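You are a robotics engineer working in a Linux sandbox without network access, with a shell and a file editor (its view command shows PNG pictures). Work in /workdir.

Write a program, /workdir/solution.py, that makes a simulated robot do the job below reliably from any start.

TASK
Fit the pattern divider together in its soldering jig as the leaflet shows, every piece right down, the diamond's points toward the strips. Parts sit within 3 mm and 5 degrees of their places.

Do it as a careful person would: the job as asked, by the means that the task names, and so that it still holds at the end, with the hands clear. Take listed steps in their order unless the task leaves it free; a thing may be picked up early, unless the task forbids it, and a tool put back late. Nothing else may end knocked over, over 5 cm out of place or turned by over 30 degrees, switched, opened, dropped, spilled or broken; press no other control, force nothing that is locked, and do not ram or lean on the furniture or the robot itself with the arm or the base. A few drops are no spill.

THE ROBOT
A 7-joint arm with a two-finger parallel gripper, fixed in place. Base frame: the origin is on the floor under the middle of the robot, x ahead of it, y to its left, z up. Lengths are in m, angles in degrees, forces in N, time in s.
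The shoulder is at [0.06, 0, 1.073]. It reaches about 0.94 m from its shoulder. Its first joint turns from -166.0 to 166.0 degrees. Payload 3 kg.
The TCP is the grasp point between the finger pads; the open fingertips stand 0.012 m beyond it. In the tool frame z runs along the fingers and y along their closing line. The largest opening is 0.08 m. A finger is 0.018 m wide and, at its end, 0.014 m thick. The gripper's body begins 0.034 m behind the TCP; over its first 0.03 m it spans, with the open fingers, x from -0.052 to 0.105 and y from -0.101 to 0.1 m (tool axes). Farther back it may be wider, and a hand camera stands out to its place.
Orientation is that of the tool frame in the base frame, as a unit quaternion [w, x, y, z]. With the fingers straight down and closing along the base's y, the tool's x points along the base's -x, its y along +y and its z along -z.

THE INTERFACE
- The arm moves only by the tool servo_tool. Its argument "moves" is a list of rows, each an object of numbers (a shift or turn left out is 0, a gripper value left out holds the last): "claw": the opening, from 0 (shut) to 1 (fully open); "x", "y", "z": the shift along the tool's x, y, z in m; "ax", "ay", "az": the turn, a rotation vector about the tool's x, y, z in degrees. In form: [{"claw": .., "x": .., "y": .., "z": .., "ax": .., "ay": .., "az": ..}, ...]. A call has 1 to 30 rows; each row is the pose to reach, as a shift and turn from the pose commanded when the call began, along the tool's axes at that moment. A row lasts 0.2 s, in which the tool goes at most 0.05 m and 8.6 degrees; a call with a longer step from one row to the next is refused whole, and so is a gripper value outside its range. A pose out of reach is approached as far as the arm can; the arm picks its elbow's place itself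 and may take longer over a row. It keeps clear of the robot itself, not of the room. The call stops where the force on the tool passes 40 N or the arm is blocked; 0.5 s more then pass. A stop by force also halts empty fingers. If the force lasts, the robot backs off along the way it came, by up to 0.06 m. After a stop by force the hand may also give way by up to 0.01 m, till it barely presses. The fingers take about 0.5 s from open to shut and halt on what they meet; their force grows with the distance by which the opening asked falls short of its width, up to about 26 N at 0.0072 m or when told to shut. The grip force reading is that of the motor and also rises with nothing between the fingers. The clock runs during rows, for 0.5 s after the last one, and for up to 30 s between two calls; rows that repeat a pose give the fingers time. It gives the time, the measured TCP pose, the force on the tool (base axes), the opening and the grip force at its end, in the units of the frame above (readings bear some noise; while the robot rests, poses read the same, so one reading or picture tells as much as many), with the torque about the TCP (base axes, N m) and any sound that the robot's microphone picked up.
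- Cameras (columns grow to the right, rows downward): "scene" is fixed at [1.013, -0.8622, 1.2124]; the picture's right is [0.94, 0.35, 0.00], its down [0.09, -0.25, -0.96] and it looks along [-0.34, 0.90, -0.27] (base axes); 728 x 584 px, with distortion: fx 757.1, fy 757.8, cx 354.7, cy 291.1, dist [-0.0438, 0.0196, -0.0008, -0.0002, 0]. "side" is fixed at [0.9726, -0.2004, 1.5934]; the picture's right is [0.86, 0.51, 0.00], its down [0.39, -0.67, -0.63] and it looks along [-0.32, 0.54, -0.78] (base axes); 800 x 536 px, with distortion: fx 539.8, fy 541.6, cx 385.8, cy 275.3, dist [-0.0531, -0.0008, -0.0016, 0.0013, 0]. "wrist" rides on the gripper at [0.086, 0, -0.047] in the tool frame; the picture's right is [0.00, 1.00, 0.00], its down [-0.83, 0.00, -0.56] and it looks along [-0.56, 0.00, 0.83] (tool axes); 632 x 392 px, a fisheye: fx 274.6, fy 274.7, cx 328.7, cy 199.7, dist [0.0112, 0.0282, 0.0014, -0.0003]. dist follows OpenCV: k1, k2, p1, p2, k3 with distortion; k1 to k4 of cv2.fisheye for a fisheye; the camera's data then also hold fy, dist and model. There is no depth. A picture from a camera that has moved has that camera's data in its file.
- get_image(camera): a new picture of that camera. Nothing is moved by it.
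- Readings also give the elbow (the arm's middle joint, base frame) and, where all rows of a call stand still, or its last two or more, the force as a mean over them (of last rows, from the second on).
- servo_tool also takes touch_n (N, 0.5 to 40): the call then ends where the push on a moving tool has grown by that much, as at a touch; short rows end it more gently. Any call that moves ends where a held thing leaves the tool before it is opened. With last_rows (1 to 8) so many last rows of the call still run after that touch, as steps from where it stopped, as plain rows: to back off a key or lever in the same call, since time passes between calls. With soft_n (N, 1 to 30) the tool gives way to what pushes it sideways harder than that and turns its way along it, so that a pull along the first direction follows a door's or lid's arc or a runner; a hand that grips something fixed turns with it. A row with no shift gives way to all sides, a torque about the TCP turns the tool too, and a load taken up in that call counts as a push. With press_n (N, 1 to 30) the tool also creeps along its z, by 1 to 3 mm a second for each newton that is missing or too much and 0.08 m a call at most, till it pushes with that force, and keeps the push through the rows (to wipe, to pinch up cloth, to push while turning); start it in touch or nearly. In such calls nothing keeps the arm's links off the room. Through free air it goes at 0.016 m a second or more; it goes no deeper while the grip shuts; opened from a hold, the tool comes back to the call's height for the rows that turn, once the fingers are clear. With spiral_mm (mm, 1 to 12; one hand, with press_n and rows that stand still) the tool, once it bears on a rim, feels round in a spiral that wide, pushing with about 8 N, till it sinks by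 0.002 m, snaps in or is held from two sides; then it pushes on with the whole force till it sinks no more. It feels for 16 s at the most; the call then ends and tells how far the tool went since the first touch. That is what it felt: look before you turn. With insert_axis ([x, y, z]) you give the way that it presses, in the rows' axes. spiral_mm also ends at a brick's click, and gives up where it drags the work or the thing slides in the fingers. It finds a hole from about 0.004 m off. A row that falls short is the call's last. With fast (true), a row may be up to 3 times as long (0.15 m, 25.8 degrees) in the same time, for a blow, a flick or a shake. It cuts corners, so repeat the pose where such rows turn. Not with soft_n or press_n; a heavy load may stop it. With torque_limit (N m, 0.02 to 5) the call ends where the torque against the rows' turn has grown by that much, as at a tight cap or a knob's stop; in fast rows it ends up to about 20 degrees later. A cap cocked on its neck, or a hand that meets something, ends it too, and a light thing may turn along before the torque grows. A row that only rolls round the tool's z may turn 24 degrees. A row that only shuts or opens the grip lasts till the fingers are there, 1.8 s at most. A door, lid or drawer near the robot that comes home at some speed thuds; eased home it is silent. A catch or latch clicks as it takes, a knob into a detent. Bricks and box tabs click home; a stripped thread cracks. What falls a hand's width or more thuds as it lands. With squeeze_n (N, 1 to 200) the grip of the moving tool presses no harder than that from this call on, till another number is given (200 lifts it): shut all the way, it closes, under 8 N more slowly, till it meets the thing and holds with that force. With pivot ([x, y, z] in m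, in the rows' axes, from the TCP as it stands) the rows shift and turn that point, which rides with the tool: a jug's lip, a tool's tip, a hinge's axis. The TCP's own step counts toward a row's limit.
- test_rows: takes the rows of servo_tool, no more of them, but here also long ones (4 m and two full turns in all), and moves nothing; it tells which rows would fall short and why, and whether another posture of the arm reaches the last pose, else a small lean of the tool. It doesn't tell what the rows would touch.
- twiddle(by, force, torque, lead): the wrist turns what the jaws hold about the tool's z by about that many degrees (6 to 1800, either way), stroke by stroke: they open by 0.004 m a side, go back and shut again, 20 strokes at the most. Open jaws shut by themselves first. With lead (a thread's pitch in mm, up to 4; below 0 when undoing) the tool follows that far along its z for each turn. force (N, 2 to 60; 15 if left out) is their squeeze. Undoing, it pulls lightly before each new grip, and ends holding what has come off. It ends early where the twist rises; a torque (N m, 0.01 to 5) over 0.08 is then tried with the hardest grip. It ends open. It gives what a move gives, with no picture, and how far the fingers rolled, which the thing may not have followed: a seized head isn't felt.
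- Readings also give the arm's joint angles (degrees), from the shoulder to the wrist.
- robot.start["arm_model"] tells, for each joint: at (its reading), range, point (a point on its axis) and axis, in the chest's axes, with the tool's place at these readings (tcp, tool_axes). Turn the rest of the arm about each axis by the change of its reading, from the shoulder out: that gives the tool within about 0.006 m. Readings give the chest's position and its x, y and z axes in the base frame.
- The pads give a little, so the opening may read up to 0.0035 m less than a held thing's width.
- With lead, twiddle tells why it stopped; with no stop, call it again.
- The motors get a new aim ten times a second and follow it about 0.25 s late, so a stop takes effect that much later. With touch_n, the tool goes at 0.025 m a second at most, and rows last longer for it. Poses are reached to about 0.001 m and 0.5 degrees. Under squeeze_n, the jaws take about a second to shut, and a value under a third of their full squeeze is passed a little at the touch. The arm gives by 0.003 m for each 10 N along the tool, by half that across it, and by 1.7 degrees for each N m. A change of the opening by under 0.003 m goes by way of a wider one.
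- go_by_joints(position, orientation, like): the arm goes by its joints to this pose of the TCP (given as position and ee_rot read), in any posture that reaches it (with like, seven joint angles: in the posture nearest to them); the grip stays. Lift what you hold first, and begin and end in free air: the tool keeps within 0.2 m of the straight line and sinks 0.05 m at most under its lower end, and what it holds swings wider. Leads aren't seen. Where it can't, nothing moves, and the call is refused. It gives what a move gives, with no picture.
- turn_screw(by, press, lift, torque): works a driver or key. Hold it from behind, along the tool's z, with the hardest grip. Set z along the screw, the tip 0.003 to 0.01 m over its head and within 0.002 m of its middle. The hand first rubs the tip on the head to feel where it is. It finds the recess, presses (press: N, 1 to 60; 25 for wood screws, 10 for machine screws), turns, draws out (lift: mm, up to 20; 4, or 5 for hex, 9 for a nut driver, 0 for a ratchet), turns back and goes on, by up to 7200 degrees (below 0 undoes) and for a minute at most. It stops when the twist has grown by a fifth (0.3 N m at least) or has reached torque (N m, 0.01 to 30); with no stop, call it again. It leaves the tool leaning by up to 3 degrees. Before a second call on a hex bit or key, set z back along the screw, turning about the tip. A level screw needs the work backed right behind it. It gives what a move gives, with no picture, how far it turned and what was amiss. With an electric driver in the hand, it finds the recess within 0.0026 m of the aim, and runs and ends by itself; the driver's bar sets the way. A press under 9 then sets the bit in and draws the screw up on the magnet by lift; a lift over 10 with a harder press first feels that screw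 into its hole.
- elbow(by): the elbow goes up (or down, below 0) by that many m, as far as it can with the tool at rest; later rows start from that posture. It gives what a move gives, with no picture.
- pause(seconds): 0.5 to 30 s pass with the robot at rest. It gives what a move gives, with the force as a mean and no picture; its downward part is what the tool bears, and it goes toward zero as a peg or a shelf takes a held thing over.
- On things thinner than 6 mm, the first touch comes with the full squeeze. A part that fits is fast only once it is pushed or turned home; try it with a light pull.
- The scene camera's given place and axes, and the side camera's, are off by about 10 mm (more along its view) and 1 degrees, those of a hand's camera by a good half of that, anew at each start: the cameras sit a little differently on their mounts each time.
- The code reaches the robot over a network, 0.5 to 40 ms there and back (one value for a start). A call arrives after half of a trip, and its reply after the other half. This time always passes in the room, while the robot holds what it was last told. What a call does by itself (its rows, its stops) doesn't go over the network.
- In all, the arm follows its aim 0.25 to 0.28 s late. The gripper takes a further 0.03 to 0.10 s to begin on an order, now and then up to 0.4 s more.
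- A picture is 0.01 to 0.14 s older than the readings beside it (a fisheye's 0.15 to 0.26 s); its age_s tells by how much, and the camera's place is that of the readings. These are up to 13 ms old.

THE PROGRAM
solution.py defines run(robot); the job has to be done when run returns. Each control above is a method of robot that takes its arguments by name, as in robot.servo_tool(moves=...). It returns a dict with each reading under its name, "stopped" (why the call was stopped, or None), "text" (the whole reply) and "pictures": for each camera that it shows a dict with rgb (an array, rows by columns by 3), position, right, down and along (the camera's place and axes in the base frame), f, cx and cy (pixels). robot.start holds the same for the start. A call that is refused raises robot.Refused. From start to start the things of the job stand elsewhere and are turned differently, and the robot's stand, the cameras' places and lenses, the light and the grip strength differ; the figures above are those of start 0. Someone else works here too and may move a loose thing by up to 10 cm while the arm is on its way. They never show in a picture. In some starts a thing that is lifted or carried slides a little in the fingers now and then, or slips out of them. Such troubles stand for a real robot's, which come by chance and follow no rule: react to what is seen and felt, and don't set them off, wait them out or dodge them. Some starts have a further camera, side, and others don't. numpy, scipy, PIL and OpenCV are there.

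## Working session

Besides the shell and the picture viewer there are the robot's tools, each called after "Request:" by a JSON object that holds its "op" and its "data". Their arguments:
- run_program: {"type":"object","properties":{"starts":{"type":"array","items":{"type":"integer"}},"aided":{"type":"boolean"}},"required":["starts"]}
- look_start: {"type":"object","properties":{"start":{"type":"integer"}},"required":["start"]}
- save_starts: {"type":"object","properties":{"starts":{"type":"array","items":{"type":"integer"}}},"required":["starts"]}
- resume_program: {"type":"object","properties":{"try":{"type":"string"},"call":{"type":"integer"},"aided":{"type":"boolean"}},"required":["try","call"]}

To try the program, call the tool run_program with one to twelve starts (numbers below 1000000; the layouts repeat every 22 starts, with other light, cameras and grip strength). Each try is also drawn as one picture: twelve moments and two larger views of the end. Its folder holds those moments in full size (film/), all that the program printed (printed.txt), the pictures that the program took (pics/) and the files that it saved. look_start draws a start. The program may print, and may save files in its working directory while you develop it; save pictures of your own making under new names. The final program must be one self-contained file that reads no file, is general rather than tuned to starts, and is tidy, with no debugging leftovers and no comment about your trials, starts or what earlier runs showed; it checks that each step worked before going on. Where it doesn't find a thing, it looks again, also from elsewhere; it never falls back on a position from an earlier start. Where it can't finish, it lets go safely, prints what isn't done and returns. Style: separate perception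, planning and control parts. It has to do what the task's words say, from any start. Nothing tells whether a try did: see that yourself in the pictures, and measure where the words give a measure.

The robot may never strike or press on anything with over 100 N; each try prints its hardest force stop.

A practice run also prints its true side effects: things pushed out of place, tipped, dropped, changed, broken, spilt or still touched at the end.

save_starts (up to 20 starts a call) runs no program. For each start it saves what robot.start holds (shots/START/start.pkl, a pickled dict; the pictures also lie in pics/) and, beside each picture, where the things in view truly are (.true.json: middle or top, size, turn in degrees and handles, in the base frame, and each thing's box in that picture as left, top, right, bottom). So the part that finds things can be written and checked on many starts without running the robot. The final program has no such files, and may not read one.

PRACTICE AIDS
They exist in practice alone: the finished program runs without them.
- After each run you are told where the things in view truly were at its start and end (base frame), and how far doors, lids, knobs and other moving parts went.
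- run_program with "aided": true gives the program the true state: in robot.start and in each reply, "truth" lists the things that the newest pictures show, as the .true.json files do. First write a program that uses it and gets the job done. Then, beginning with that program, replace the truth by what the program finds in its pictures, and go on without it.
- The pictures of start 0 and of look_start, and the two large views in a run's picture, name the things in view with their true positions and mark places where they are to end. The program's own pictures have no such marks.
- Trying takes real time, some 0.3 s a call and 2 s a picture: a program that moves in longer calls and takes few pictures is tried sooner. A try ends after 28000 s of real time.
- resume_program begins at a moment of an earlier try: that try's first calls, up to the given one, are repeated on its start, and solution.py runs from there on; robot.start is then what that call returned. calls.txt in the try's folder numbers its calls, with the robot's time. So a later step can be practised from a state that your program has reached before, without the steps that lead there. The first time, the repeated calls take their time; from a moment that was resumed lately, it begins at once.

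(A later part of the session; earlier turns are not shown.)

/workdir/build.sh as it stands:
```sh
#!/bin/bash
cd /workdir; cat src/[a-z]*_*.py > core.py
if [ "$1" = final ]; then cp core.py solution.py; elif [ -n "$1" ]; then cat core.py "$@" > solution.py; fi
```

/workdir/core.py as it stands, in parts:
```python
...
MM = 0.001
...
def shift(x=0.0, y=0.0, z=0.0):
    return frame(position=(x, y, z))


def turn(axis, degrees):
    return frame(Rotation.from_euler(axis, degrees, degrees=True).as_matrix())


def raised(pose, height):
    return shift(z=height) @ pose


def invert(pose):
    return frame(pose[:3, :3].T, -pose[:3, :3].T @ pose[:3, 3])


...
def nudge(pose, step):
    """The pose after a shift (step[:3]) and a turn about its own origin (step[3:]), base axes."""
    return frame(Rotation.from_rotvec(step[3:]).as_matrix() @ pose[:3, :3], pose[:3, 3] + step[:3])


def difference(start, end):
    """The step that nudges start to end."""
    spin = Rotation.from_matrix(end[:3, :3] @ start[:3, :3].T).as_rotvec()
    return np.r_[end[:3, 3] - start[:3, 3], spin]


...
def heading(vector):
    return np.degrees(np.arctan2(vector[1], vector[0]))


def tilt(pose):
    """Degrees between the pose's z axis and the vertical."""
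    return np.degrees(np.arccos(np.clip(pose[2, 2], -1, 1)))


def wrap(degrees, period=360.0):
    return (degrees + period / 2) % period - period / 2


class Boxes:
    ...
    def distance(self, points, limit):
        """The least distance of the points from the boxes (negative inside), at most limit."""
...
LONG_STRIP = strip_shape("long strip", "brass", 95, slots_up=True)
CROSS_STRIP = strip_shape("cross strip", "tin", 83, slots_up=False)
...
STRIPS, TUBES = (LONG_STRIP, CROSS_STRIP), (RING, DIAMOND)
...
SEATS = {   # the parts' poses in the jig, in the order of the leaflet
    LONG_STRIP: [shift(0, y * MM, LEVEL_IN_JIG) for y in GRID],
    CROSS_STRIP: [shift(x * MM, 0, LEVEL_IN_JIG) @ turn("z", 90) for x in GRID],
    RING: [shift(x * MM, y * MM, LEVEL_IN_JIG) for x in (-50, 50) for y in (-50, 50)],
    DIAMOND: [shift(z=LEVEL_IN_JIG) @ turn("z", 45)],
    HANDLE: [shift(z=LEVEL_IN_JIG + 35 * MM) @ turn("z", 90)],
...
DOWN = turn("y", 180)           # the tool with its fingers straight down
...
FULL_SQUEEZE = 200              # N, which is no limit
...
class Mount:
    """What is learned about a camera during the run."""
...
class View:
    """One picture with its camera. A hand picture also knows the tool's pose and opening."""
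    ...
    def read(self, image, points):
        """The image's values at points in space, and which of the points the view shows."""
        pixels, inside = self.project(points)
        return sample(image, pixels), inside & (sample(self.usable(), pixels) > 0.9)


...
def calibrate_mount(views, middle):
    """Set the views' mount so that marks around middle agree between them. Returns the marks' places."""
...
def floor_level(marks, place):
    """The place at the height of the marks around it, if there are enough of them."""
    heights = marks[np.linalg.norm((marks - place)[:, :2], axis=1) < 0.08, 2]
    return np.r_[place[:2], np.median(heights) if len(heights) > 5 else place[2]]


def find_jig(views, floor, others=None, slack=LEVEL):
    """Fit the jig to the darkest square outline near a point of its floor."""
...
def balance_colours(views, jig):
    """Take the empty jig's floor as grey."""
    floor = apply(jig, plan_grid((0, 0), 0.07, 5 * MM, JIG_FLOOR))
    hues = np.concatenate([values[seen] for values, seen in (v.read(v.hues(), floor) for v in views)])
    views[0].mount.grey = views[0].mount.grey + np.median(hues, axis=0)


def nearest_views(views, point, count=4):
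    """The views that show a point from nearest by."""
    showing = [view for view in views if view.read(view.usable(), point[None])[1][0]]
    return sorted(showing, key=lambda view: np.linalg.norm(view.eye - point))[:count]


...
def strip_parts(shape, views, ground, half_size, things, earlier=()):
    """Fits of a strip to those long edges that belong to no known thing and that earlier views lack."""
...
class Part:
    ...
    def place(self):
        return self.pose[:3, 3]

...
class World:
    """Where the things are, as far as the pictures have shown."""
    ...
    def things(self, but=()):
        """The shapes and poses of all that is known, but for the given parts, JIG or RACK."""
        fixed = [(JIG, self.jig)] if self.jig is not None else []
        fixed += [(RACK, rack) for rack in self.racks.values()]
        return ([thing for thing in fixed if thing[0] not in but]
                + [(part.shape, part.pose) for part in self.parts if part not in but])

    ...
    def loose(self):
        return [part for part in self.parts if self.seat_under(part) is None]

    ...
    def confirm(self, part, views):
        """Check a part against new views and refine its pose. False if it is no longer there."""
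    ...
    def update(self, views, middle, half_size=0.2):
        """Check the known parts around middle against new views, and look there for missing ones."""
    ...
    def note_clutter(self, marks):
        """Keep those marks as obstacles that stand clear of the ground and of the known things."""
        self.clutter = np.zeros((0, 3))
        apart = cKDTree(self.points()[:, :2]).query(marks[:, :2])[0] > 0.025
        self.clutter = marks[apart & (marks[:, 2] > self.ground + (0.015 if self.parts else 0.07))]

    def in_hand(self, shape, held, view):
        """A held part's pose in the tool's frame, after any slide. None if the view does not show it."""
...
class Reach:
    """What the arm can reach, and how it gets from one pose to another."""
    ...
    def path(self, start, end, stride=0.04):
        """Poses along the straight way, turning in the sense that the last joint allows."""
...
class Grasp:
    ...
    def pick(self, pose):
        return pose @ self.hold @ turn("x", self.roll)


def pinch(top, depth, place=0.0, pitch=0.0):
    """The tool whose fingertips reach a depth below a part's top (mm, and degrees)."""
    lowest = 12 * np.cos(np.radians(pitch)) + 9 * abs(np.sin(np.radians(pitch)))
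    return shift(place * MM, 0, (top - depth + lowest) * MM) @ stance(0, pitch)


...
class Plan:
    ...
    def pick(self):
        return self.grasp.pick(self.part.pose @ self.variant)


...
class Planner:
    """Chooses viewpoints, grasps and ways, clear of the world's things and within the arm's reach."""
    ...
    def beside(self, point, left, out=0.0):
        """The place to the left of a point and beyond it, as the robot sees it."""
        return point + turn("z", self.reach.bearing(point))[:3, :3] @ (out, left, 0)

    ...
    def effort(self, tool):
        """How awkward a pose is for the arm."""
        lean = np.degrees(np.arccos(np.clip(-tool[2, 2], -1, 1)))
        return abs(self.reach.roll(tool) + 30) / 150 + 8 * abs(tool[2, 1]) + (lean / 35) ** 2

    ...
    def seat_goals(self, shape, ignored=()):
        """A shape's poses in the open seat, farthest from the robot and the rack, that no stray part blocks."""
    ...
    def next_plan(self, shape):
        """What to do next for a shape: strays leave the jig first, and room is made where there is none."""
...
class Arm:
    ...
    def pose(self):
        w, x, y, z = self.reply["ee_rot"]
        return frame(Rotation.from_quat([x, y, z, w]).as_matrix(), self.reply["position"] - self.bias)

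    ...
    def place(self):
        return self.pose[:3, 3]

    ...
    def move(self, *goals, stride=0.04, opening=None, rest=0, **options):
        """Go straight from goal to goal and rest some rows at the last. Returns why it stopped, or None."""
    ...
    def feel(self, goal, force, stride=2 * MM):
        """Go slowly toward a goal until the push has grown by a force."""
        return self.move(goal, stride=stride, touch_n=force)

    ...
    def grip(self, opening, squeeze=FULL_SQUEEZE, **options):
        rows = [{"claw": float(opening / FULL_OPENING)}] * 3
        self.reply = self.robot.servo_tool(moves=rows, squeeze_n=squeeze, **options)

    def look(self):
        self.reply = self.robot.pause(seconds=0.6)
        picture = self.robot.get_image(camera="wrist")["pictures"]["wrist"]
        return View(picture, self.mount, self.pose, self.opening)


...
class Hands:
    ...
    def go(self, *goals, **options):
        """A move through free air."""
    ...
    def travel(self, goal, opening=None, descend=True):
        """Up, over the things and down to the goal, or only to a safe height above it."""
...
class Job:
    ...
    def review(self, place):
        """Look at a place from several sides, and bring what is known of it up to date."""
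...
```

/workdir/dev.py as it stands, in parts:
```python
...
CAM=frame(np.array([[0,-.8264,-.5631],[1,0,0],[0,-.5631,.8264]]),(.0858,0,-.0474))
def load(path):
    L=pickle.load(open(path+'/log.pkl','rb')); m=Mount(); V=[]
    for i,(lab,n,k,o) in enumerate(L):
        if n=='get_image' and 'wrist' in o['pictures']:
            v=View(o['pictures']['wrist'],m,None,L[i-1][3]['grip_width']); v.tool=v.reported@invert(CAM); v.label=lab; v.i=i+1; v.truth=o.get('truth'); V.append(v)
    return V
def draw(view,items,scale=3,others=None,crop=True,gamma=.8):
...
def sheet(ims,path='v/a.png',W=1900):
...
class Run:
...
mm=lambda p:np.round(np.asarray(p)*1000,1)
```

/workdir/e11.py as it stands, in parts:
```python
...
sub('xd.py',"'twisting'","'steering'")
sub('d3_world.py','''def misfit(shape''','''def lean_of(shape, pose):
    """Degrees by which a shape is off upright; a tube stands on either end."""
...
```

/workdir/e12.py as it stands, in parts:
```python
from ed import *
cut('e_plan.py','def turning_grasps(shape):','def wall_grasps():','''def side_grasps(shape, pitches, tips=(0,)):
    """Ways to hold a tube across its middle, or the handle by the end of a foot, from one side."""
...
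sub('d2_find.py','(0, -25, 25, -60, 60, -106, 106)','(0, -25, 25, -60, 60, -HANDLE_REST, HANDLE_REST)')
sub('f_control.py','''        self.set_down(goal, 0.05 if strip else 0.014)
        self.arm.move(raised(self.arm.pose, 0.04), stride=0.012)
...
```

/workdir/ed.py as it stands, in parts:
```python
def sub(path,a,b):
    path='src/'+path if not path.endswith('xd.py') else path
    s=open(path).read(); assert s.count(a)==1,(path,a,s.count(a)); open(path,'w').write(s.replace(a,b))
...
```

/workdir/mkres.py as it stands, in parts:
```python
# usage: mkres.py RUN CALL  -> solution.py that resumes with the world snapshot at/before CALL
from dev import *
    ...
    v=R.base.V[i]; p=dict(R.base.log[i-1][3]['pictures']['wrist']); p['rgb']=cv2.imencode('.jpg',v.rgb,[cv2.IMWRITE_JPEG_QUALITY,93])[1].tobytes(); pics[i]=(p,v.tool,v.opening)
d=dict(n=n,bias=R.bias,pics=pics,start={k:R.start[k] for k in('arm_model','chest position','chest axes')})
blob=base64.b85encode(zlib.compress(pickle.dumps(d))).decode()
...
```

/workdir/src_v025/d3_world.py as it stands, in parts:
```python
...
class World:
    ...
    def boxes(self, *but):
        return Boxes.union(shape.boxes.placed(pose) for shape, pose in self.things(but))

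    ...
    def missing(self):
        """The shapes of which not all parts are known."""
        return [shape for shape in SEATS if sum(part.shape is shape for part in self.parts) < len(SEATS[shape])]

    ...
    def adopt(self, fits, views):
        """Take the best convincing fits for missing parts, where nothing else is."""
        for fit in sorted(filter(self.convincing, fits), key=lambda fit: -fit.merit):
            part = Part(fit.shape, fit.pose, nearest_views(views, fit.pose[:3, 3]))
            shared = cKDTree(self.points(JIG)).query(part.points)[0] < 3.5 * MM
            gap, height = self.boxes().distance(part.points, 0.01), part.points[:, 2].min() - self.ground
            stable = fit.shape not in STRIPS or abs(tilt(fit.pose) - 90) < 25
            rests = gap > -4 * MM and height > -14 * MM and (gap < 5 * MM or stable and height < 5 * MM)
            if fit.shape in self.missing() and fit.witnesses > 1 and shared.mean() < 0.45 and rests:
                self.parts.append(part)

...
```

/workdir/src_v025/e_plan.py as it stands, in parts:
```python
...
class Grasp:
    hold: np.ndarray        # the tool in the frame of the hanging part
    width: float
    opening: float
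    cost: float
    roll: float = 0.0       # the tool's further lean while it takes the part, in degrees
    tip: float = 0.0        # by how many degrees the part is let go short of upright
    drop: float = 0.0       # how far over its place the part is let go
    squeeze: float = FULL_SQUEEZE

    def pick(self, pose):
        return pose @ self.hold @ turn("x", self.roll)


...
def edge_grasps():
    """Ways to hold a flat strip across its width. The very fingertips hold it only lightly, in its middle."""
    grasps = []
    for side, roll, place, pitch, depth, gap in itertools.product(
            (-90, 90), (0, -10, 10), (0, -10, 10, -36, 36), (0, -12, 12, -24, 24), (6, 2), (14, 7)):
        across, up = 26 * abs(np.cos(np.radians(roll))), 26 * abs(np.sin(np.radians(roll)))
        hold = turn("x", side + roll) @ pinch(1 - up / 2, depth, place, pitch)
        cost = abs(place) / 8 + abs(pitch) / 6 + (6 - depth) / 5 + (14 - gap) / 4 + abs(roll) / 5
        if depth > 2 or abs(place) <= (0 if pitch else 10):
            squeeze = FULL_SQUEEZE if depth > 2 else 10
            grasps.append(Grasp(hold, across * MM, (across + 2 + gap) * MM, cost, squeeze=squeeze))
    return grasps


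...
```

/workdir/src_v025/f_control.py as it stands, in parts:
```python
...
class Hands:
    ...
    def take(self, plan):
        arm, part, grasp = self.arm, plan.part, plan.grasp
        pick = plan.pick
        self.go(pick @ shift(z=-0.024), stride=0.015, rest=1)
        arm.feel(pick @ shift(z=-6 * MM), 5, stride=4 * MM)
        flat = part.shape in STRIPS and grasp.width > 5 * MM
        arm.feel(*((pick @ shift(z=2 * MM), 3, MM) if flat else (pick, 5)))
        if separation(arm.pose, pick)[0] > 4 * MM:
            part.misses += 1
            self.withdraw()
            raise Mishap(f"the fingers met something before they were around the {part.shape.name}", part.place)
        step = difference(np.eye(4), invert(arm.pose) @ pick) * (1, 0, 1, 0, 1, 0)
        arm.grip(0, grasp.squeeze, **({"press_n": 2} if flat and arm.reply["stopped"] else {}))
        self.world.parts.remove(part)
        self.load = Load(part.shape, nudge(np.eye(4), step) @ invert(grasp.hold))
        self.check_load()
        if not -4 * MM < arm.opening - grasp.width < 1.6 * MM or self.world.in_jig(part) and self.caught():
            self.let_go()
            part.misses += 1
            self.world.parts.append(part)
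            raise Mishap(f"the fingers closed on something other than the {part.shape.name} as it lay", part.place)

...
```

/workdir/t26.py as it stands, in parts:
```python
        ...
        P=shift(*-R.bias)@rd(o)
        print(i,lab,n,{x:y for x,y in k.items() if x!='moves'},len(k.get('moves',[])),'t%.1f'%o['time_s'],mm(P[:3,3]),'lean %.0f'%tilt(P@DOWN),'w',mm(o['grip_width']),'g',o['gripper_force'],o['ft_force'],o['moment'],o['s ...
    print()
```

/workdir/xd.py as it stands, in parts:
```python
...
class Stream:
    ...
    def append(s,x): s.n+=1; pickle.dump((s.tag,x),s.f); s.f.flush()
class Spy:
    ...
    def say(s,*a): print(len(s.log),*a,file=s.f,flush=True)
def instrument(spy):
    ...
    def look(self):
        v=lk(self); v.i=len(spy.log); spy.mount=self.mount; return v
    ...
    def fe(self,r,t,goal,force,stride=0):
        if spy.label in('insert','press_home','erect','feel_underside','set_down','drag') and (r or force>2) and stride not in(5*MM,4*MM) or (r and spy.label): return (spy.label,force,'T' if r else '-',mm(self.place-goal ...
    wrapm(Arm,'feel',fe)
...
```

```bash
cd /workdir && ls runs/025_start29/pics/*wrist.png | sed 's/.*\///; s/_wrist.png//' | tr '\n' ' '; head -12 runs/025_start29/log.txt | cut -c1-220; cat > t40.py <<'E'
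from dev import *
import glob,json,sys
def picviews(run):
    m=Mount(); V={}
    for f in sorted(glob.glob(f'runs/{run}/pics/*_wrist.png'))[1:]:
        j=json.load(open(f[:-4]+'.json')); j['rgb']=cv2.imread(f)[...,::-1].copy()
        v=View(j,m,None,0.08); v.tool=v.reported@invert(CAM); v.i=int(f.split('/')[-1][:3]); v.label=''; V[v.i]=v
    return V
if __name__=='__main__':
    V=picviews('025_start29'); K=sorted(V); S=[V[k] for k in K[:12]]
    middle=np.array([.573,.390,.769]); marks=calibrate_mount(S,middle); w=World()
    middle=floor_level(marks,middle); fit=find_jig(nearest_views(S,middle,7),middle); w.jig,w.quality,w.first_views=fit.pose,fit.score,S
    balance_colours(S,w.jig); print(mm(w.jig[:3,3]),w.quality)
    P=Planner(Reach(pickle.load(open('shots/0/start.pkl','rb'))),w)
    for s in(-1,1): w.update(S,P.beside(middle,s*.27,-.03),.22)
    print([(p.shape.name,mm(p.place)) for p in w.parts])
    pickle.dump((S[0].mount,w.jig,w.quality,{k.name:v for k,v in w.racks.items()},[(p.shape.name,p.pose) for p in w.parts]),open('w29.pkl','wb'))
E
./build.sh; python t40.py
```

```text
000 003 007 011 015 019 023 026 030 033 037 040 044 048 058 071 081 084 088 091 095 104 115 124 137 147 150 153 157 160 169 181 184 187 191 195 204 215 223 234 243 252 262 265 268 272 275 278 282 285 288 292 295 298 303 306 309 312 316 319 322 325 330 333 336 339 344 347 350 353 36 update [711.8 156.2 762.4] missing ['long strip', 'ring'] 17.3s
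36 update [385.1 586.2 762.4] missing [] 9.2s
36 survey q 0.68 jig [573.  390.2 748.9] 135.0 bias [-0.1 -1.2  0. ] mount [-0.7  3.4 -9.4 -0.  -0.7 -0.2] clutter 45 815.0 37s
36 next_plan seat long strip [388.3 559.  761.9] tilt 0 cost 0.8 hold [0. 0. 6.] lean 0 roll 0 j7 -75 0.5s
39 confirm True long strip [388.2 559.1 761.9] 1.07 0.94 0.50 2804 
43 take w 1.9
47 in_hand [-0.   0.1  0.1  0.  -0.2  0.1]
51 feel insert 4 T [ 0.6 -0.4 12.4] [-1.  -0.8 -0.2] [0. 2. 2.]
52 feel insert 10 - [0.2 0.  3.1] [-1.3 -1.1  5.7] [-3.  0.  5.]
54 next_plan seat long strip [418.  588.7 761.9] tilt 0 cost 0.8 hold [0. 0. 6.] lean 0 roll 0 j7 -76 0.2s
58 confirm True long strip [417.8 588.7 761.9] 1.06 0.97 0.68 2761 
62 take w 1.6
[573.  390.2 748.9] 0.6790362137580304
[('handle', array([738.7,  58. , 774.7])), ('diamond', array([595.8, 106.2, 757.2])), ('ring', array([543.5, 154.5, 757.5])), ('cross strip', array([806.4, 226.9, 761.9])), ('cross strip', array([777.2, 256.5, 761.9])), ('cross strip', array([747.9, 285.7, 761.9])), ('cross strip', array([717.7, 316. , 762. ])), ('ring', array([198.9, 615. , 752.6])), ('ring', array([289.6, 400.8, 757.1])), ('ring', array([235.6, 501.2, 761.9])), ('long strip', array([477.4, 648.1, 761.9])), ('long strip', array([447.8, 618.5, 761.9])), ('long strip', array([418. , 588.7, 761.9])), ('long strip', array([388.3, 559. , 761.9]))]
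```

```bash
cd /workdir && cat > t41.py <<'E'
from t40 import *
def setup():
    V=picviews('025_start29'); K=sorted(V)
    m,jig,q,racks,parts=pickle.load(open('w29.pkl','rb')); V[K[0]].mount.error=m.error; V[K[0]].mount.grey=m.grey
    w=World(); w.jig,w.quality,w.first_views=jig,q,[V[k] for k in K[:12]]; w.racks={NAMES[k]:v for k,v in racks.items()}
    w.parts=[Part(NAMES[a],b,[]) for a,b in parts if 'strip' not in a]
    w.parts+=[Part(LONG_STRIP,jig@s,[]) for s in SEATS[LONG_STRIP]]
    cs=sorted([jig@s for s in SEATS[CROSS_STRIP]],key=lambda p:p[0,3])[:3]
    w.parts+=[Part(CROSS_STRIP,p,[]) for p in cs]
    return V,w
if __name__=='__main__':
    V,w=setup()
    ims=[draw(V[i],w.things(),2,crop=False) for i in (262,265,268,272)]
    sheet(ims,W=2600)
    for ids,mid in (((262,265,268,272),(628.2,338.1)),((275,278,282,285),(806.4,226.9)),((288,292,295,298),(573,390)),((303,306,309,312),(724,191))):
        vs=[V[i] for i in ids]; g=np.r_[np.array(mid)*MM,w.ground]
        F=strip_parts(CROSS_STRIP,vs,g,.2,w.things(),w.first_views)
        print(ids,' | '.join('%s t%d %.2f %.2f %.2f %d'%(np.round(f.pose[:3,3]*1000).astype(int),tilt(f.pose),f.score/w.quality,f.detail/w.quality,f.colour,f.seen) for f in top(F,lambda f:f.merit,3)),flush=True)
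E
python t41.py
```

```text
(262, 265, 268, 272) [856 464 742] t51 0.99 0.94 0.76 824 | [830 485 741] t50 0.98 0.89 0.76 824 | [665 315 760] t10 0.91 0.73 0.98 1533
(275, 278, 282, 285) [844 462 751] t45 0.92 0.81 0.86 930 | [667 313 763] t0 0.88 0.72 0.99 1309 | [655 301 778] t140 0.80 0.51 0.97 1069
(288, 292, 295, 298) [667 313 760] t4 1.09 0.96 1.00 1130 | [801 505 742] t54 1.05 0.85 0.81 798 | [675 583 755] t50 1.01 0.89 0.89 804
(303, 306, 309, 312) [666 315 763] t7 1.00 0.79 0.99 1657 | [652 300 767] t171 0.81 0.62 0.98 1735 | [656 324 750] t165 0.65 0.45 0.90 706
```

View /workdir/v/a.png

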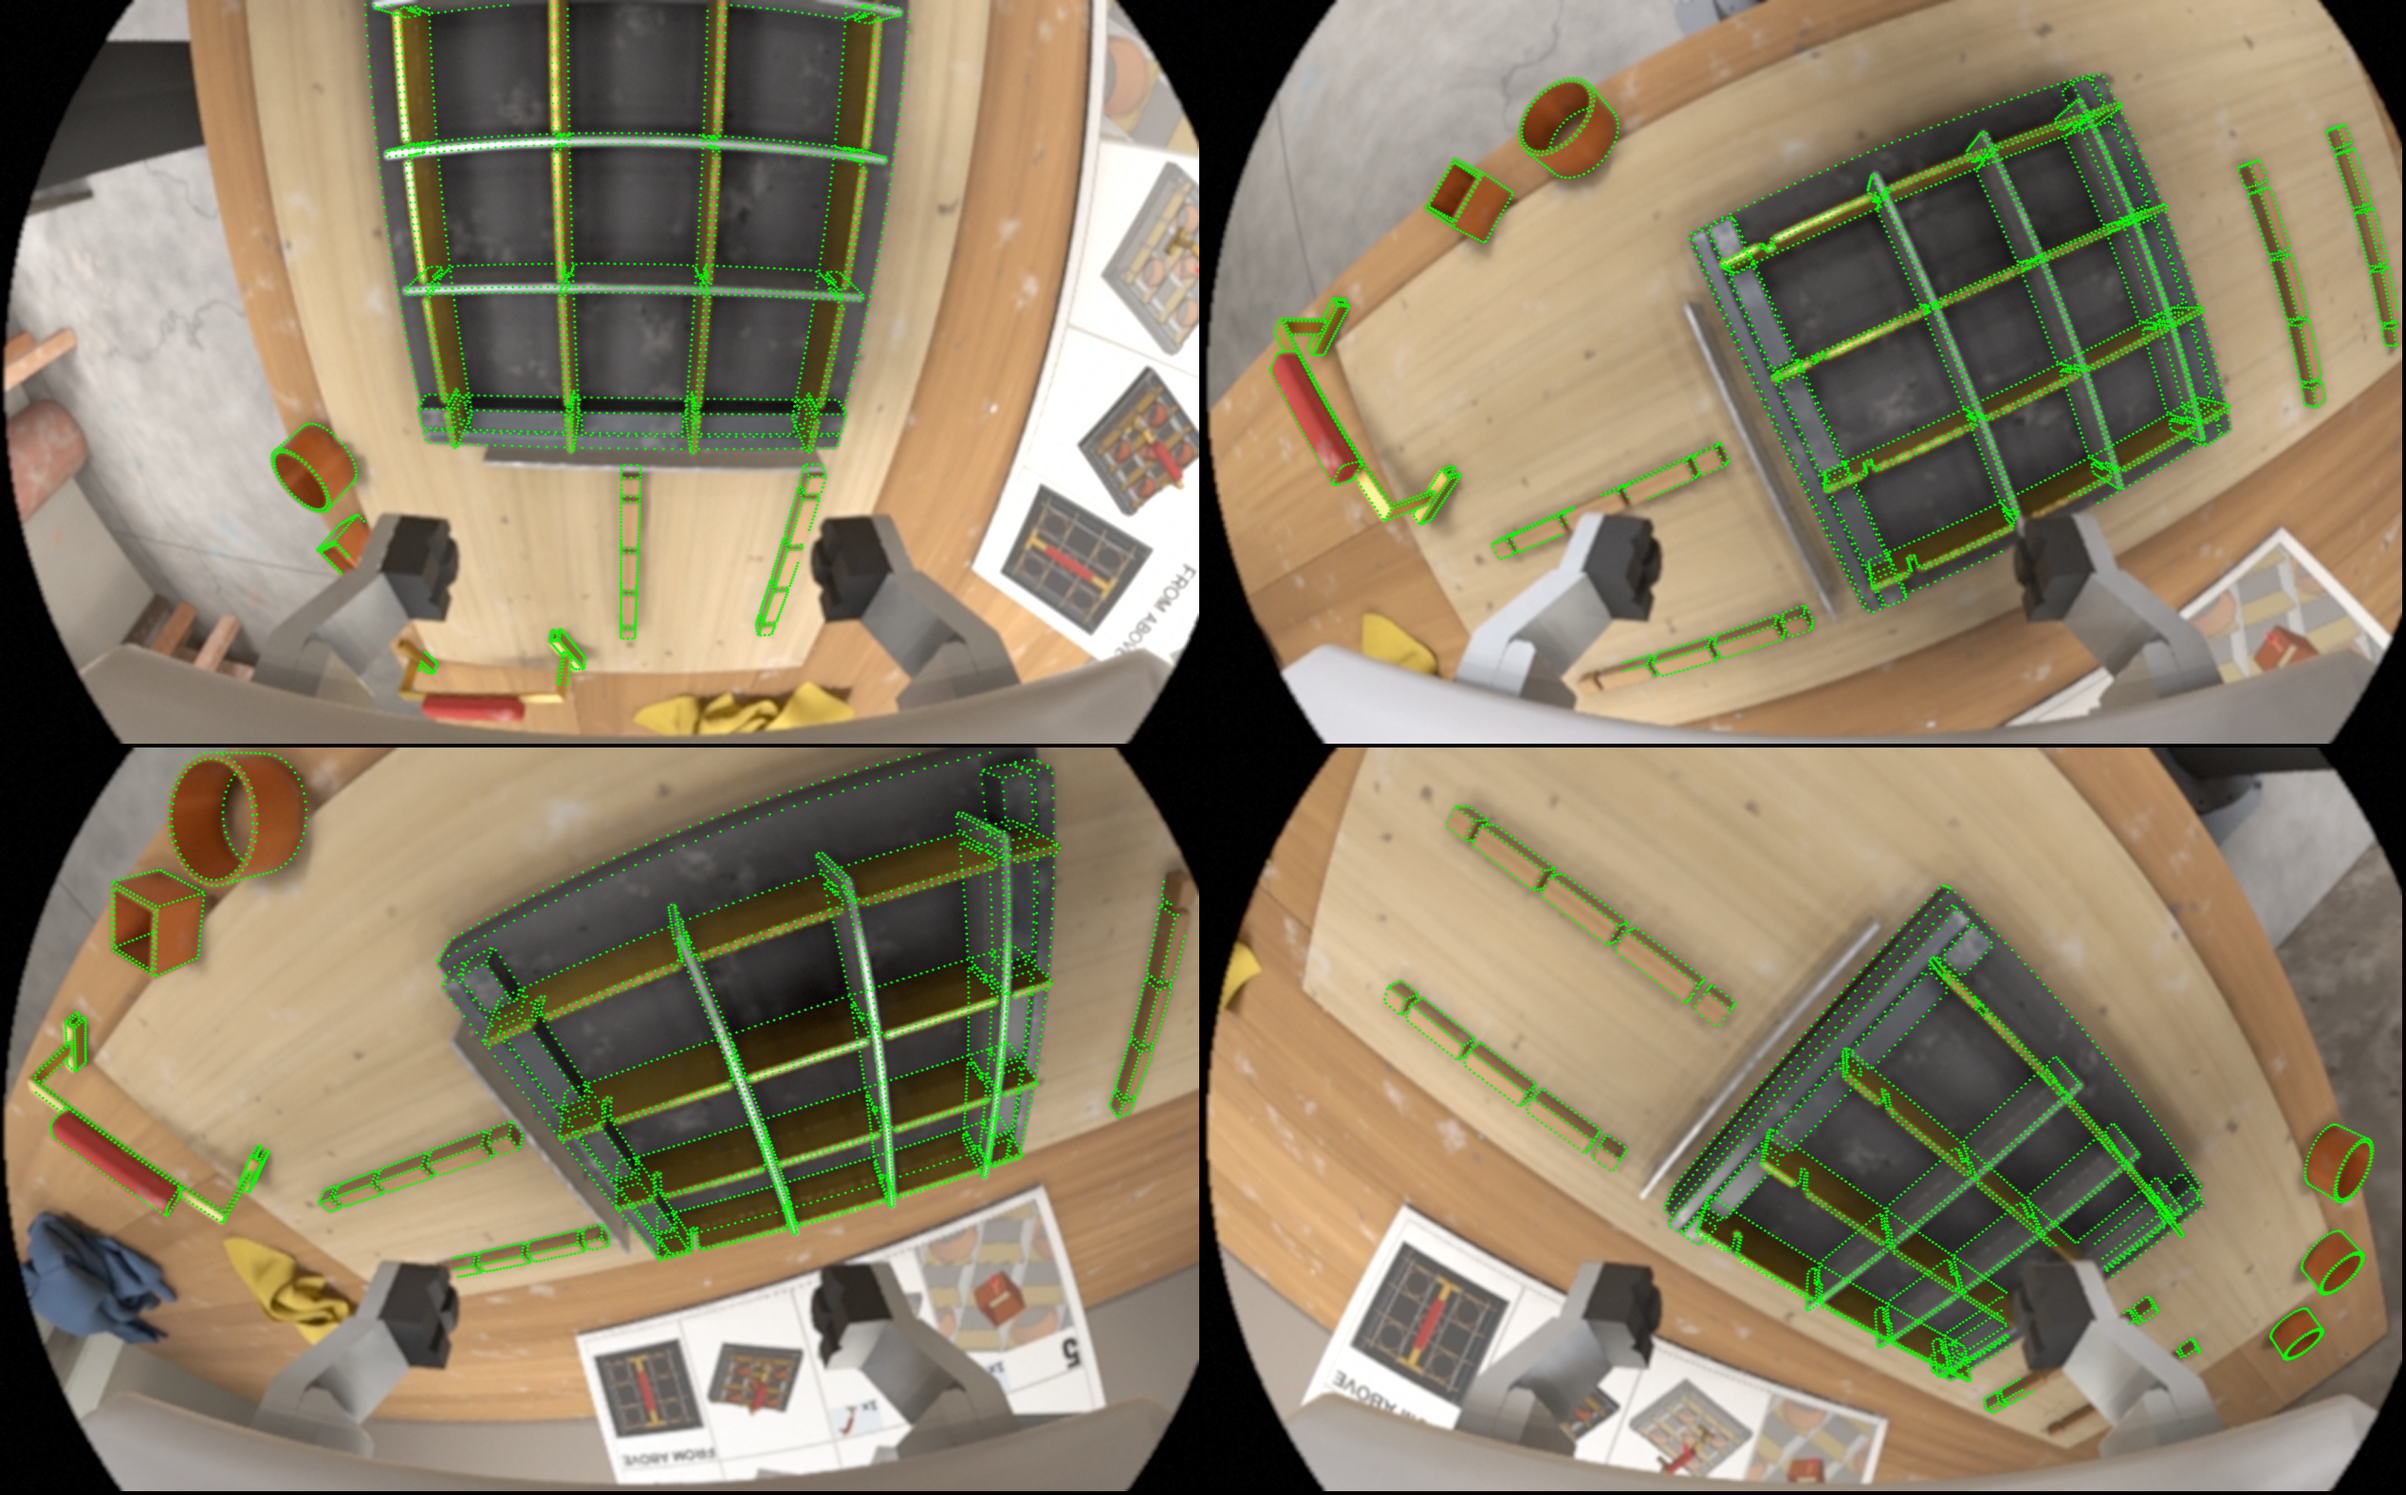

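```bash
cd /workdir && cat ed.py; python - <<'E'
from ed import *
sub('d3_world.py','''            stable = fit.shape not in STRIPS or abs(tilt(fit.pose) - 90) < 25
''','''            stable = fit.shape not in STRIPS or not 12 < abs(wrap(tilt(fit.pose), 180)) < 65
''')
E
./build.sh; cat > t42.py <<'E'
from t41 import *
V,w=setup(); P=Planner(Reach(pickle.load(open('shots/0/start.pkl','rb'))),w)
for ids,mid in (((262,265,268,272),(628.2,338.1)),((275,278,282,285),(806.4,226.9)),((288,292,295,298),(573,390))):
    w.update([V[i] for i in ids],np.r_[np.array(mid)*MM,.75]); print(ids,w.missing())
p=w.parts[-1]; print(mm(p.place),tilt(p.pose),mm(w.boxes(p).distance(p.points,.05)))
t=time.time(); r=P.next_plan(CROSS_STRIP); print(type(r),time.time()-t)
if isinstance(r,Stroke): print(mm(r.start[:3,3]),mm((r.end-r.start)[:3,3]),tilt(r.start@DOWN))
elif r: print(r.purpose,mm(r.grasp.hold[:3,3]),r.grasp.roll,r.grasp.opening)
E
python t42.py
```

```text
def sub(path,a,b):
    path='src/'+path if not path.endswith('xd.py') else path
    s=open(path).read(); assert s.count(a)==1,(path,a,s.count(a)); open(path,'w').write(s.replace(a,b))
def cut(path,a,b,new):
    """replace from marker a up to (not including) marker b"""
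    path='src/'+path; s=open(path).read(); assert s.count(a)==1,(path,a,s.count(a)); i=s.index(a); j=len(s) if b is None else s.index(b,i+1)
    open(path,'w').write(s[:i]+new+s[j:])
(262, 265, 268, 272) [<core.Shape object at 0x7f0c587f7950>]
(275, 278, 282, 285) [<core.Shape object at 0x7f0c587f7950>]
(288, 292, 295, 298) []
[667.1 312.6 760.3] 4.579696021242562 10.6
<class 'core.Stroke'> 13.113527059555054
[666.4 313.3 785.2] [-97.5 -94.8   0. ] 8.537736462515939e-07
```

```bash
cd /workdir && cat > mkres27.py <<'E'
from t40 import *
import base64,zlib
V=picviews('025_start27'); K=sorted(V); S=[V[k] for k in K[:12]]
middle=np.array([.6094,.4247,.769]); marks=calibrate_mount(S,middle); w=World()
middle=floor_level(marks,middle); fit=find_jig(nearest_views(S,middle,7),middle); w.jig,w.quality,w.first_views=fit.pose,fit.score,S
balance_colours(S,w.jig); print(mm(w.jig[:3,3]),w.quality)
st=pickle.load(open('shots/5/start.pkl','rb')) if os.path.exists('shots/5/start.pkl') else None
st=Run('026_start27').start
P=Planner(Reach(st),w)
for s in(-1,1): w.update(S,P.beside(middle,s*.27,-.03),.22)
w.note_clutter(marks)
print([(p.shape.name,mm(p.place)) for p in w.parts])
w.parts=[p for p in w.parts if p.shape is not LONG_STRIP]
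for k in range(3):
    g=P.seat_goals(LONG_STRIP)[0]; w.parts.append(Part(LONG_STRIP,g,[]))
print(K)
import sys
txt=open('runs/025_start27/calls.txt').read().split('\n'); n=sum('get_image' in l for l in txt[:152]); print(n,K[n-4:n])
w.update([V[k] for k in K[n-4:n]],np.array([.4145,.5828,.75])); print([(p.shape.name,mm(p.place),round(tilt(p.pose))) for p in w.parts[-4:]])
n=dict(jig=w.jig,racks={k.name:v for k,v in w.racks.items()},parts=[(p.shape.name,p.pose,[],0,0) for p in w.parts],clutter=w.clutter,quality=w.quality,error=S[0].mount.error,grey=S[0].mount.grey)
pics={}
for v in S:
    f=f'runs/025_start27/pics/{v.i:03d}_wrist'; p=json.load(open(f+'.json')); p['rgb']=cv2.imencode('.jpg',v.rgb,[cv2.IMWRITE_JPEG_QUALITY,93])[1].tobytes(); pics[v.i]=(p,v.tool,v.opening)
d=dict(n=n,bias=np.array([-.0012,-.0007,0]),pics=pics,start={k:st[k] for k in('arm_model','chest position','chest axes')})
blob=base64.b85encode(zlib.compress(pickle.dumps(d))).decode()
src=open('mkres.py').read(); t=src[src.index("'''")+3:src.rindex("'''")]
open('xr.py','w').write(t%blob)
E
python mkres27.py; cat xe.py | head -60
```

```text
[609.4 424.7 748.9] 0.7500211972927556
[('handle', array([811.9, 104. , 775.1])), ('diamond', array([723.2, 193.7, 762.1])), ('ring', array([626.3, 185.6, 761.3])), ('cross strip', array([843.4, 261.1, 761.9])), ('cross strip', array([813.6, 290.9, 761.9])), ('cross strip', array([783.9, 320.7, 761.9])), ('cross strip', array([754.2, 350.2, 761.9])), ('ring', array([224.6, 571.4, 758. ])), ('ring', array([354.4, 417.5, 758.5])), ('ring', array([336.6, 529.4, 762. ])), ('long strip', array([514. , 682.6, 761.9])), ('long strip', array([484.2, 653. , 761.9])), ('long strip', array([454.7, 623.5, 761.9])), ('long strip', array([425. , 593.7, 761.9]))]
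[3, 7, 11, 15, 19, 23, 26, 30, 33, 37, 40, 44, 48, 57, 68, 82, 85, 89, 92, 96, 105, 118, 128, 131, 134, 138, 141, 167, 171, 174, 177, 181, 193, 196, 199, 202, 206, 217, 220, 223, 226, 230, 241, 244, 247, 250]
31 [167, 171, 174, 177]
[('long strip', array([662.5, 477.7, 781.9]), 0), ('long strip', array([627.1, 442.4, 781.9]), 0), ('long strip', array([591.7, 407.1, 781.9]), 0), ('long strip', array([401.7, 571. , 749.6]), 92)]

def _assemble(self):
    w,H,P,arm=self.world,self.hands,self.planner,self.arm; say=self.robot.say
    def strip():
        l=[p for p in w.loose() if p.shape is CROSS_STRIP]
        if not l: self.review(last[0]); l=[p for p in w.loose() if p.shape is CROSS_STRIP]
        last[0]=l[0].place.copy(); return l[0]
    last=[None]; s=strip()
    ring=min(w.parts,key=lambda p:np.linalg.norm(p.place-(.535,.165,.76)))
    goals=[g for g in P.parking_goals(RING,[ring]) if g[1,3]>.5]
    plan=P.transfer('park',ring,upright_grasps(RING),goals,lean=45); H.approach(plan); H.take(plan); H.park(plan.goal); self.search(plan.goal[:3,3])
    tool=next(P.touches(s.place+MM*UP,heading(s.pose[:3,0])+np.arange(0,360,90),w.points(s)))
    H.drag(Stroke(s,tool,shift(-.05,-.05)@tool)); w.parts.remove(s); last[0]=s.place-(.05,.05,0)
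    for place,pitch,sq in ((0,0,200),(0,12,200),(0,0,8),(0,12,8),(12,0,200),(36,0,200),(36,0,8),(36,12,8),(0,24,8),(0,24,200)):
        s=strip(); a=s.pose[:3,0]; yaw=heading(a if a[0]>0 else -a)
        base=shift(*s.place)@turn('z',yaw); pick=base@pinch(1,2,-place,pitch)
        H.travel(pick@shift(z=-.03),.042); arm.feel(pick@shift(z=-6*MM),5,stride=4*MM); arm.feel(pick@shift(z=2*MM),3)
        z0=arm.place[2]-pick[2,3]
        arm.grip(0,press_n=2,squeeze_n=sq); arm.grip(0); z1=arm.place[2]-pick[2,3]; w0=arm.opening; at=arm.pose
        r=arm.move(raised(at,.05),stride=.012,rest=1); res=[r and r[:40],round(arm.opening*1000,1)]
        if arm.opening>.01:
            v=arm.look(); held=invert(pick)@s.pose; h=w.in_hand(CROSS_STRIP,held,v); res.append(None if h is None else difference(held,h)*np.repeat((1000,57.3),3))
            r=arm.move(nudge(raised(at,.09),np.r_[-.05,.08,0,0,0,.6]),raised(at,.05),rest=1); res+=[r and r[:40],round(arm.opening*1000,1)]
            arm.feel(raised(at,-.002),3,stride=4*MM)
        say('TEST',place,pitch,sq,'z %.1f %.1f w %.1f'%(z0*1000,z1*1000,w0*1000),res)
        arm.grip(.042,squeeze_n=200); H.withdraw(); w.parts.remove(s)
Job.assemble=_assemble
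```

```bash
cd /workdir && cat > xe.py <<'E'

def _assemble(self):
    w,H,P,arm=self.world,self.hands,self.planner,self.arm; say=self.robot.say
    def strip():
        l=[p for p in w.loose() if p.shape is LONG_STRIP]
        if l and not w.confirm(l[0],[arm.look()]): w.parts.remove(l[0]); l=[]
        if not l: self.review(last[0]); l=[p for p in w.loose() if p.shape is LONG_STRIP]
        last[0]=l[0].place.copy(); return l[0]
    s=[p for p in w.loose() if p.shape is LONG_STRIP][0]; last=[s.place.copy()]
    def base(s):
        a=s.pose[:3,0]; return shift(*s.place[:2],.7499)@turn('z',heading(a if a[0]>0 else -a)+180*FLIP)
    FLIP=0
    if P.effort(base(s)@pinch(1,2))>P.effort(base(s)@turn('z',180)@pinch(1,2)): FLIP=1
    H.travel(base(s)@pinch(1,2)@shift(z=-.05),.042)
    for pre,press,sq,pitch in ((0,2,10,0),(3,3,10,0),(3,3,200,0),(6,6,10,0),(6,6,200,0),(3,3,5,0),(3,3,16,0),(3,3,10,12),(3,3,200,12),(0,2,200,0),(0,2,10,0),(3,3,10,0),(3,3,200,0),(6,6,200,0)):
        s=strip(); pick=base(s)@pinch(1,2,0,pitch)
        H.go(pick@shift(z=-.024),stride=.015,rest=1,opening=.042); arm.feel(pick@shift(z=-6*MM),5,stride=4*MM); arm.feel(pick@shift(z=2*MM),3,MM)
        z0=arm.place[2]-pick[2,3]
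        if pre: arm.move(arm.pose,rest=4,press_n=pre)
        z1=arm.place[2]-pick[2,3]; f1=arm.reply['ft_force'][2]
        arm.grip(0,sq,press_n=press); z2=arm.place[2]-pick[2,3]; w0=arm.opening; at=arm.pose; g0=arm.reply['gripper_force']; f2=arm.reply['ft_force'][2]
        r=arm.move(raised(at,.05),stride=.012,rest=1); res=[r and r[:40],round(arm.opening*1000,1),arm.reply['gripper_force']]
        if arm.opening>.01 and not r:
            v=arm.look(); held=invert(pick)@s.pose; h=w.in_hand(LONG_STRIP,held,v); res.append(None if h is None else difference(held,h)*np.repeat((1000,57.3),3))
            r=arm.move(nudge(raised(at,.09),np.r_[.05,.08,0,0,0,.4]),raised(at,.05),rest=1); res+=[r and r[:40],round(arm.opening*1000,1)]
            arm.feel(raised(at,.004),3,stride=8*MM); arm.feel(raised(at,-.002),3,stride=2*MM)
        say('TEST',pre,press,sq,pitch,'z %.1f %.1f %.1f f %.1f %.1f w %.1f g %.1f'%(z0*1000,z1*1000,z2*1000,f1,f2,w0*1000,g0),res)
        arm.grip(.042); H.go(pick@shift(z=-.05),stride=.015)
Job.assemble=_assemble
E
./build.sh xd.py xr.py xe.py
```

```text
(no output)
```

Request:
{"op": "resume_program", "data": {"try": "025_start27", "call": 151}}

```text
start 27: the program ran to its end; ended at 575 s after 228 calls; force stops 0; side effects: none; picture: runs/027_start27/film.png
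truly, at the start (base frame, m): soldering jig middle [0.608, 0.424, 0.765], turned -45.0 degrees; long brass strip middle [0.513, 0.682, 0.762], turned -45.0 degrees; tinned cross strip middle [0.753, 0.35, 0.762], turned 45.0 degrees; copper ring middle [0.223, 0.571, 0.758], turned -102.0 degrees; long brass strip middle [0.483, 0.653, 0.762], turned -45.0 degrees; tinned cross strip middle [0.783, 0.32, 0.762], turned 45.0 degrees; copper ring middle [0.335, 0.529, 0.762], turned -112.0 degrees; long brass strip middle [0.453, 0.623, 0.762], turned -45.0 degrees; tinned cross strip middle [0.812, 0.291, 0.762], turned 45.0 degrees; copper ring middle [0.353, 0.417, 0.758], turned 108.0 degrees; long brass strip middle [0.424, 0.593, 0.762], turned -45.0 degrees; tinned cross strip middle [0.842, 0.261, 0.762], turned 45.0 degrees; copper ring middle [0.625, 0.185, 0.762], turned 75.0 degrees; copper diamond middle [0.722, 0.193, 0.762], turned -106.0 degrees; bridge handle middle [0.81, 0.104, 0.776], turned -19.0 degrees
truly, at the end (base frame, m): soldering jig middle [0.608, 0.424, 0.765], turned -45.0 degrees; long brass strip middle [0.452, 0.659, 0.761], turned 160.0 degrees; tinned cross strip middle [0.753, 0.35, 0.762], turned 45.0 degrees; copper ring middle [0.223, 0.571, 0.758], turned -102.0 degrees; long brass strip middle [0.591, 0.407, 0.782], turned -45.0 degrees; tinned cross strip middle [0.783, 0.32, 0.762], turned 45.0 degrees; copper ring middle [0.335, 0.529, 0.762], turned -112.0 degrees; long brass strip middle [0.626, 0.442, 0.782], turned -45.0 degrees; tinned cross strip middle [0.812, 0.291, 0.762], turned 45.0 degrees; copper ring middle [0.353, 0.417, 0.758], turned 108.0 degrees; long brass strip middle [0.661, 0.478, 0.782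], turned -45.0 degrees; tinned cross strip middle [0.842, 0.261, 0.762], turned 45.0 degrees; copper ring middle [0.625, 0.185, 0.762], turned 75.0 degrees; copper diamond middle [0.722, 0.193, 0.762], turned -106.0 degrees; bridge handle middle [0.81, 0.103, 0.776], turned -19.0 degrees; divider board middle [0.601, 0.417, 0.75], turned -45.0 degrees
The divider is fitted together.
```

```bash
cd /workdir; grep -E "TEST|MISHAP|adopt|Trace" runs/027_start27/log.txt | cut -c1-220
```

```text
16 TEST 0 2 10 0 z 0.5 0.5 0.5 f -0.6 1.8 w 25.8 g 10.0 [None, 25.8, 9.8, array([-0.2,  0.3,  0.4, -0. ,  0.1, -0.1]), None, 25.8]
31 TEST 3 3 10 0 z 0.5 0.7 0.7 f 2.5 4.0 w 25.5 g 9.7 [None, 25.5, 9.6, array([-0.3,  0.1,  0.2,  0. , -0. , -0.2]), None, 25.5]
46 TEST 3 3 200 0 z 0.6 0.5 0.5 f 2.1 -0.7 w 25.3 g 33.6 [None, 25.3, 33.9, array([-1.1,  0.2,  0.1,  0. , -0.1,  0. ]), None, 25.3]
61 TEST 6 6 10 0 z 0.5 0.4 0.4 f 4.8 7.7 w 25.6 g 9.2 [None, 25.5, 9.4, array([ 1.3,  0.4,  0.2,  0. ,  0. , -0. ]), None, 25.5]
76 TEST 6 6 200 0 z 0.6 0.6 0.3 f 6.0 5.3 w 24.9 g 34.6 [None, 24.9, 33.8, array([ 0.2,  0.2, -0.3, -0. ,  0.1, -0. ]), None, 24.9]
91 TEST 3 3 5 0 z 0.3 0.3 0.3 f 2.0 3.2 w 25.9 g 4.4 [None, 25.9, 4.6, array([ 0. ,  0.5,  0.3,  0. , -0.2, -0.2]), None, 25.9]
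101 TEST 3 3 16 0 z 0.6 0.5 0.4 f 1.3 2.9 w 25.4 g 13.4 ['stopped in row 6: the held thing left th', 0.0, 26.2]
111 TEST 3 3 10 12 z 0.4 0.4 0.3 f 3.0 3.1 w 25.5 g 9.7 ['stopped in row 4: the held thing left th', 14.0, 0.1]
126 TEST 3 3 200 12 z 0.4 0.4 0.4 f 3.3 2.4 w 25.4 g 33.5 [None, 25.4, 34.1, array([ 0.4,  0.2,  0. , -0. ,  0.1,  0.2]), None, 25.4]
140 TEST 0 2 200 0 z 0.4 0.4 0.4 f 0.1 2.3 w 25.0 g 33.9 [None, 25.0, 33.7, array([-1.7,  0.1, -0.1, -0. ,  0.1, -0. ]), None, 25.0]
156 adopt long strip [398.8 571.5 749.6] tilt 91 1.09 1.06 0.52
166 TEST 0 2 10 0 z 0.6 0.6 0.5 f 0.2 3.3 w 25.7 g 9.9 [None, 25.7, 10.2, array([-1.7,  0.1,  0.2, -0. , -0.2, -0.1]), None, 25.7]
181 TEST 3 3 10 0 z 0.6 0.6 0.4 f 4.7 3.0 w 25.8 g 9.8 [None, 25.7, 9.5, array([-0.7,  0.4,  0.7,  0. , -0.1, -0.1]), None, 25.7]
196 TEST 3 3 200 0 z 0.6 0.5 0.4 f 1.9 1.9 w 25.2 g 34.0 [None, 25.2, 33.9, array([ 0.5,  0.3,  0.6, -0. , -0.3,  0. ]), 'stopped in row 9: the held thing left th', 0.0]
213 adopt long strip [453.4 657.9 760.8] tilt 87 1.09 1.10 0.26
224 TEST 6 6 200 0 z 11.5 11.3 11.1 f 5.9 6.5 w 25.2 g 33.8 [None, 25.2, 34.3, array([-0.5,  0.1, 11.2,  0. , -0.1, -0. ]), None, 25.2]
```

```bash
cd /workdir && python - <<'E'
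from ed import *
sub('e_plan.py','''    squeeze: float = FULL_SQUEEZE

    def pick(self, pose):
        return pose @ self.hold @ turn("x", self.roll)
''','''    shallow: bool = False   # only the very fingertips hold, so both must be right down on the ground

    def pick(self, pose):
        tool = pose @ self.hold @ turn("x", self.roll)
        slope = np.degrees(np.arctan2(tool[2, 1], -tool[2, 2]))
        return tool @ turn("x", slope) if self.shallow and abs(slope) < 6 else tool
''')
sub('e_plan.py','''            squeeze = FULL_SQUEEZE if depth > 2 else 10
            grasps.append(Grasp(hold, across * MM, (across + 2 + gap) * MM, cost, squeeze=squeeze))
''','''            grasps.append(Grasp(hold, across * MM, (across + 2 + gap) * MM, cost, shallow=depth <= 2))
''')
sub('f_control.py','''        arm.grip(0, grasp.squeeze, **({"press_n": 2} if flat and arm.reply["stopped"] else {}))
''','''        bearing = {"press_n": 2} if flat and arm.reply["stopped"] else {}
        arm.grip(0, 10 if grasp.shallow else FULL_SQUEEZE, **bearing)
''')
E
grep -n "squeeze" src/*.py xd.py; ./build.sh xd.py xr.py
```

```text
src/f_control.py:77:    def grip(self, opening, squeeze=FULL_SQUEEZE, **options):
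src/f_control.py:79:        self.reply = self.robot.servo_tool(moves=rows, squeeze_n=squeeze, **options)
src/f_control.py:297:                arm.grip(9 * MM, squeeze=4)
```

Request:
{"op": "resume_program", "data": {"try": "025_start27", "call": 151}}

```text
start 27: the program ran to its end; ended at 698 s after 319 calls; force stops 0; side effects: none; picture: runs/028_start27/film.png
truly, at the start (base frame, m): soldering jig middle [0.608, 0.424, 0.765], turned -45.0 degrees; long brass strip middle [0.513, 0.682, 0.762], turned -45.0 degrees; tinned cross strip middle [0.753, 0.35, 0.762], turned 45.0 degrees; copper ring middle [0.223, 0.571, 0.758], turned -102.0 degrees; long brass strip middle [0.483, 0.653, 0.762], turned -45.0 degrees; tinned cross strip middle [0.783, 0.32, 0.762], turned 45.0 degrees; copper ring middle [0.335, 0.529, 0.762], turned -112.0 degrees; long brass strip middle [0.453, 0.623, 0.762], turned -45.0 degrees; tinned cross strip middle [0.812, 0.291, 0.762], turned 45.0 degrees; copper ring middle [0.353, 0.417, 0.758], turned 108.0 degrees; long brass strip middle [0.424, 0.593, 0.762], turned -45.0 degrees; tinned cross strip middle [0.842, 0.261, 0.762], turned 45.0 degrees; copper ring middle [0.625, 0.185, 0.762], turned 75.0 degrees; copper diamond middle [0.722, 0.193, 0.762], turned -106.0 degrees; bridge handle middle [0.81, 0.104, 0.776], turned -19.0 degrees
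truly, at the end (base frame, m): soldering jig middle [0.608, 0.424, 0.765], turned -45.0 degrees; long brass strip middle [0.556, 0.371, 0.782], turned 135.0 degrees; tinned cross strip middle [0.556, 0.477, 0.782], turned 45.0 degrees; copper ring middle [0.538, 0.424, 0.782], turned 143.0 degrees; long brass strip middle [0.591, 0.406, 0.782], turned -45.0 degrees; tinned cross strip middle [0.591, 0.442, 0.782], turned 45.0 degrees; copper ring middle [0.68, 0.424, 0.782], turned -141.0 degrees; long brass strip middle [0.626, 0.442, 0.782], turned -45.0 degrees; tinned cross strip middle [0.626, 0.406, 0.782], turned 45.0 degrees; copper ring middle [0.609, 0.353, 0.782], turned 127.0 degrees; long brass strip middle [0.662, 0.477, 0.782], turned -45.0 degrees; tinned cross strip middle [0.662, 0.371, 0.782], turned 45.0 degrees; copper ring middle [0.608, 0.494, 0.782], turned 105.0 degrees; copper diamond middle [0.61, 0.424, 0.782], turned -89.0 degrees; bridge handle middle [0.609, 0.424, 0.817], turned -45.0 degrees; divider board middle [0.601, 0.417, 0.75], turned -45.0 degrees
Mishap: the ring is not in the fingers.
Mishap: the handle is not in the fingers.
The divider is fitted together.
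```

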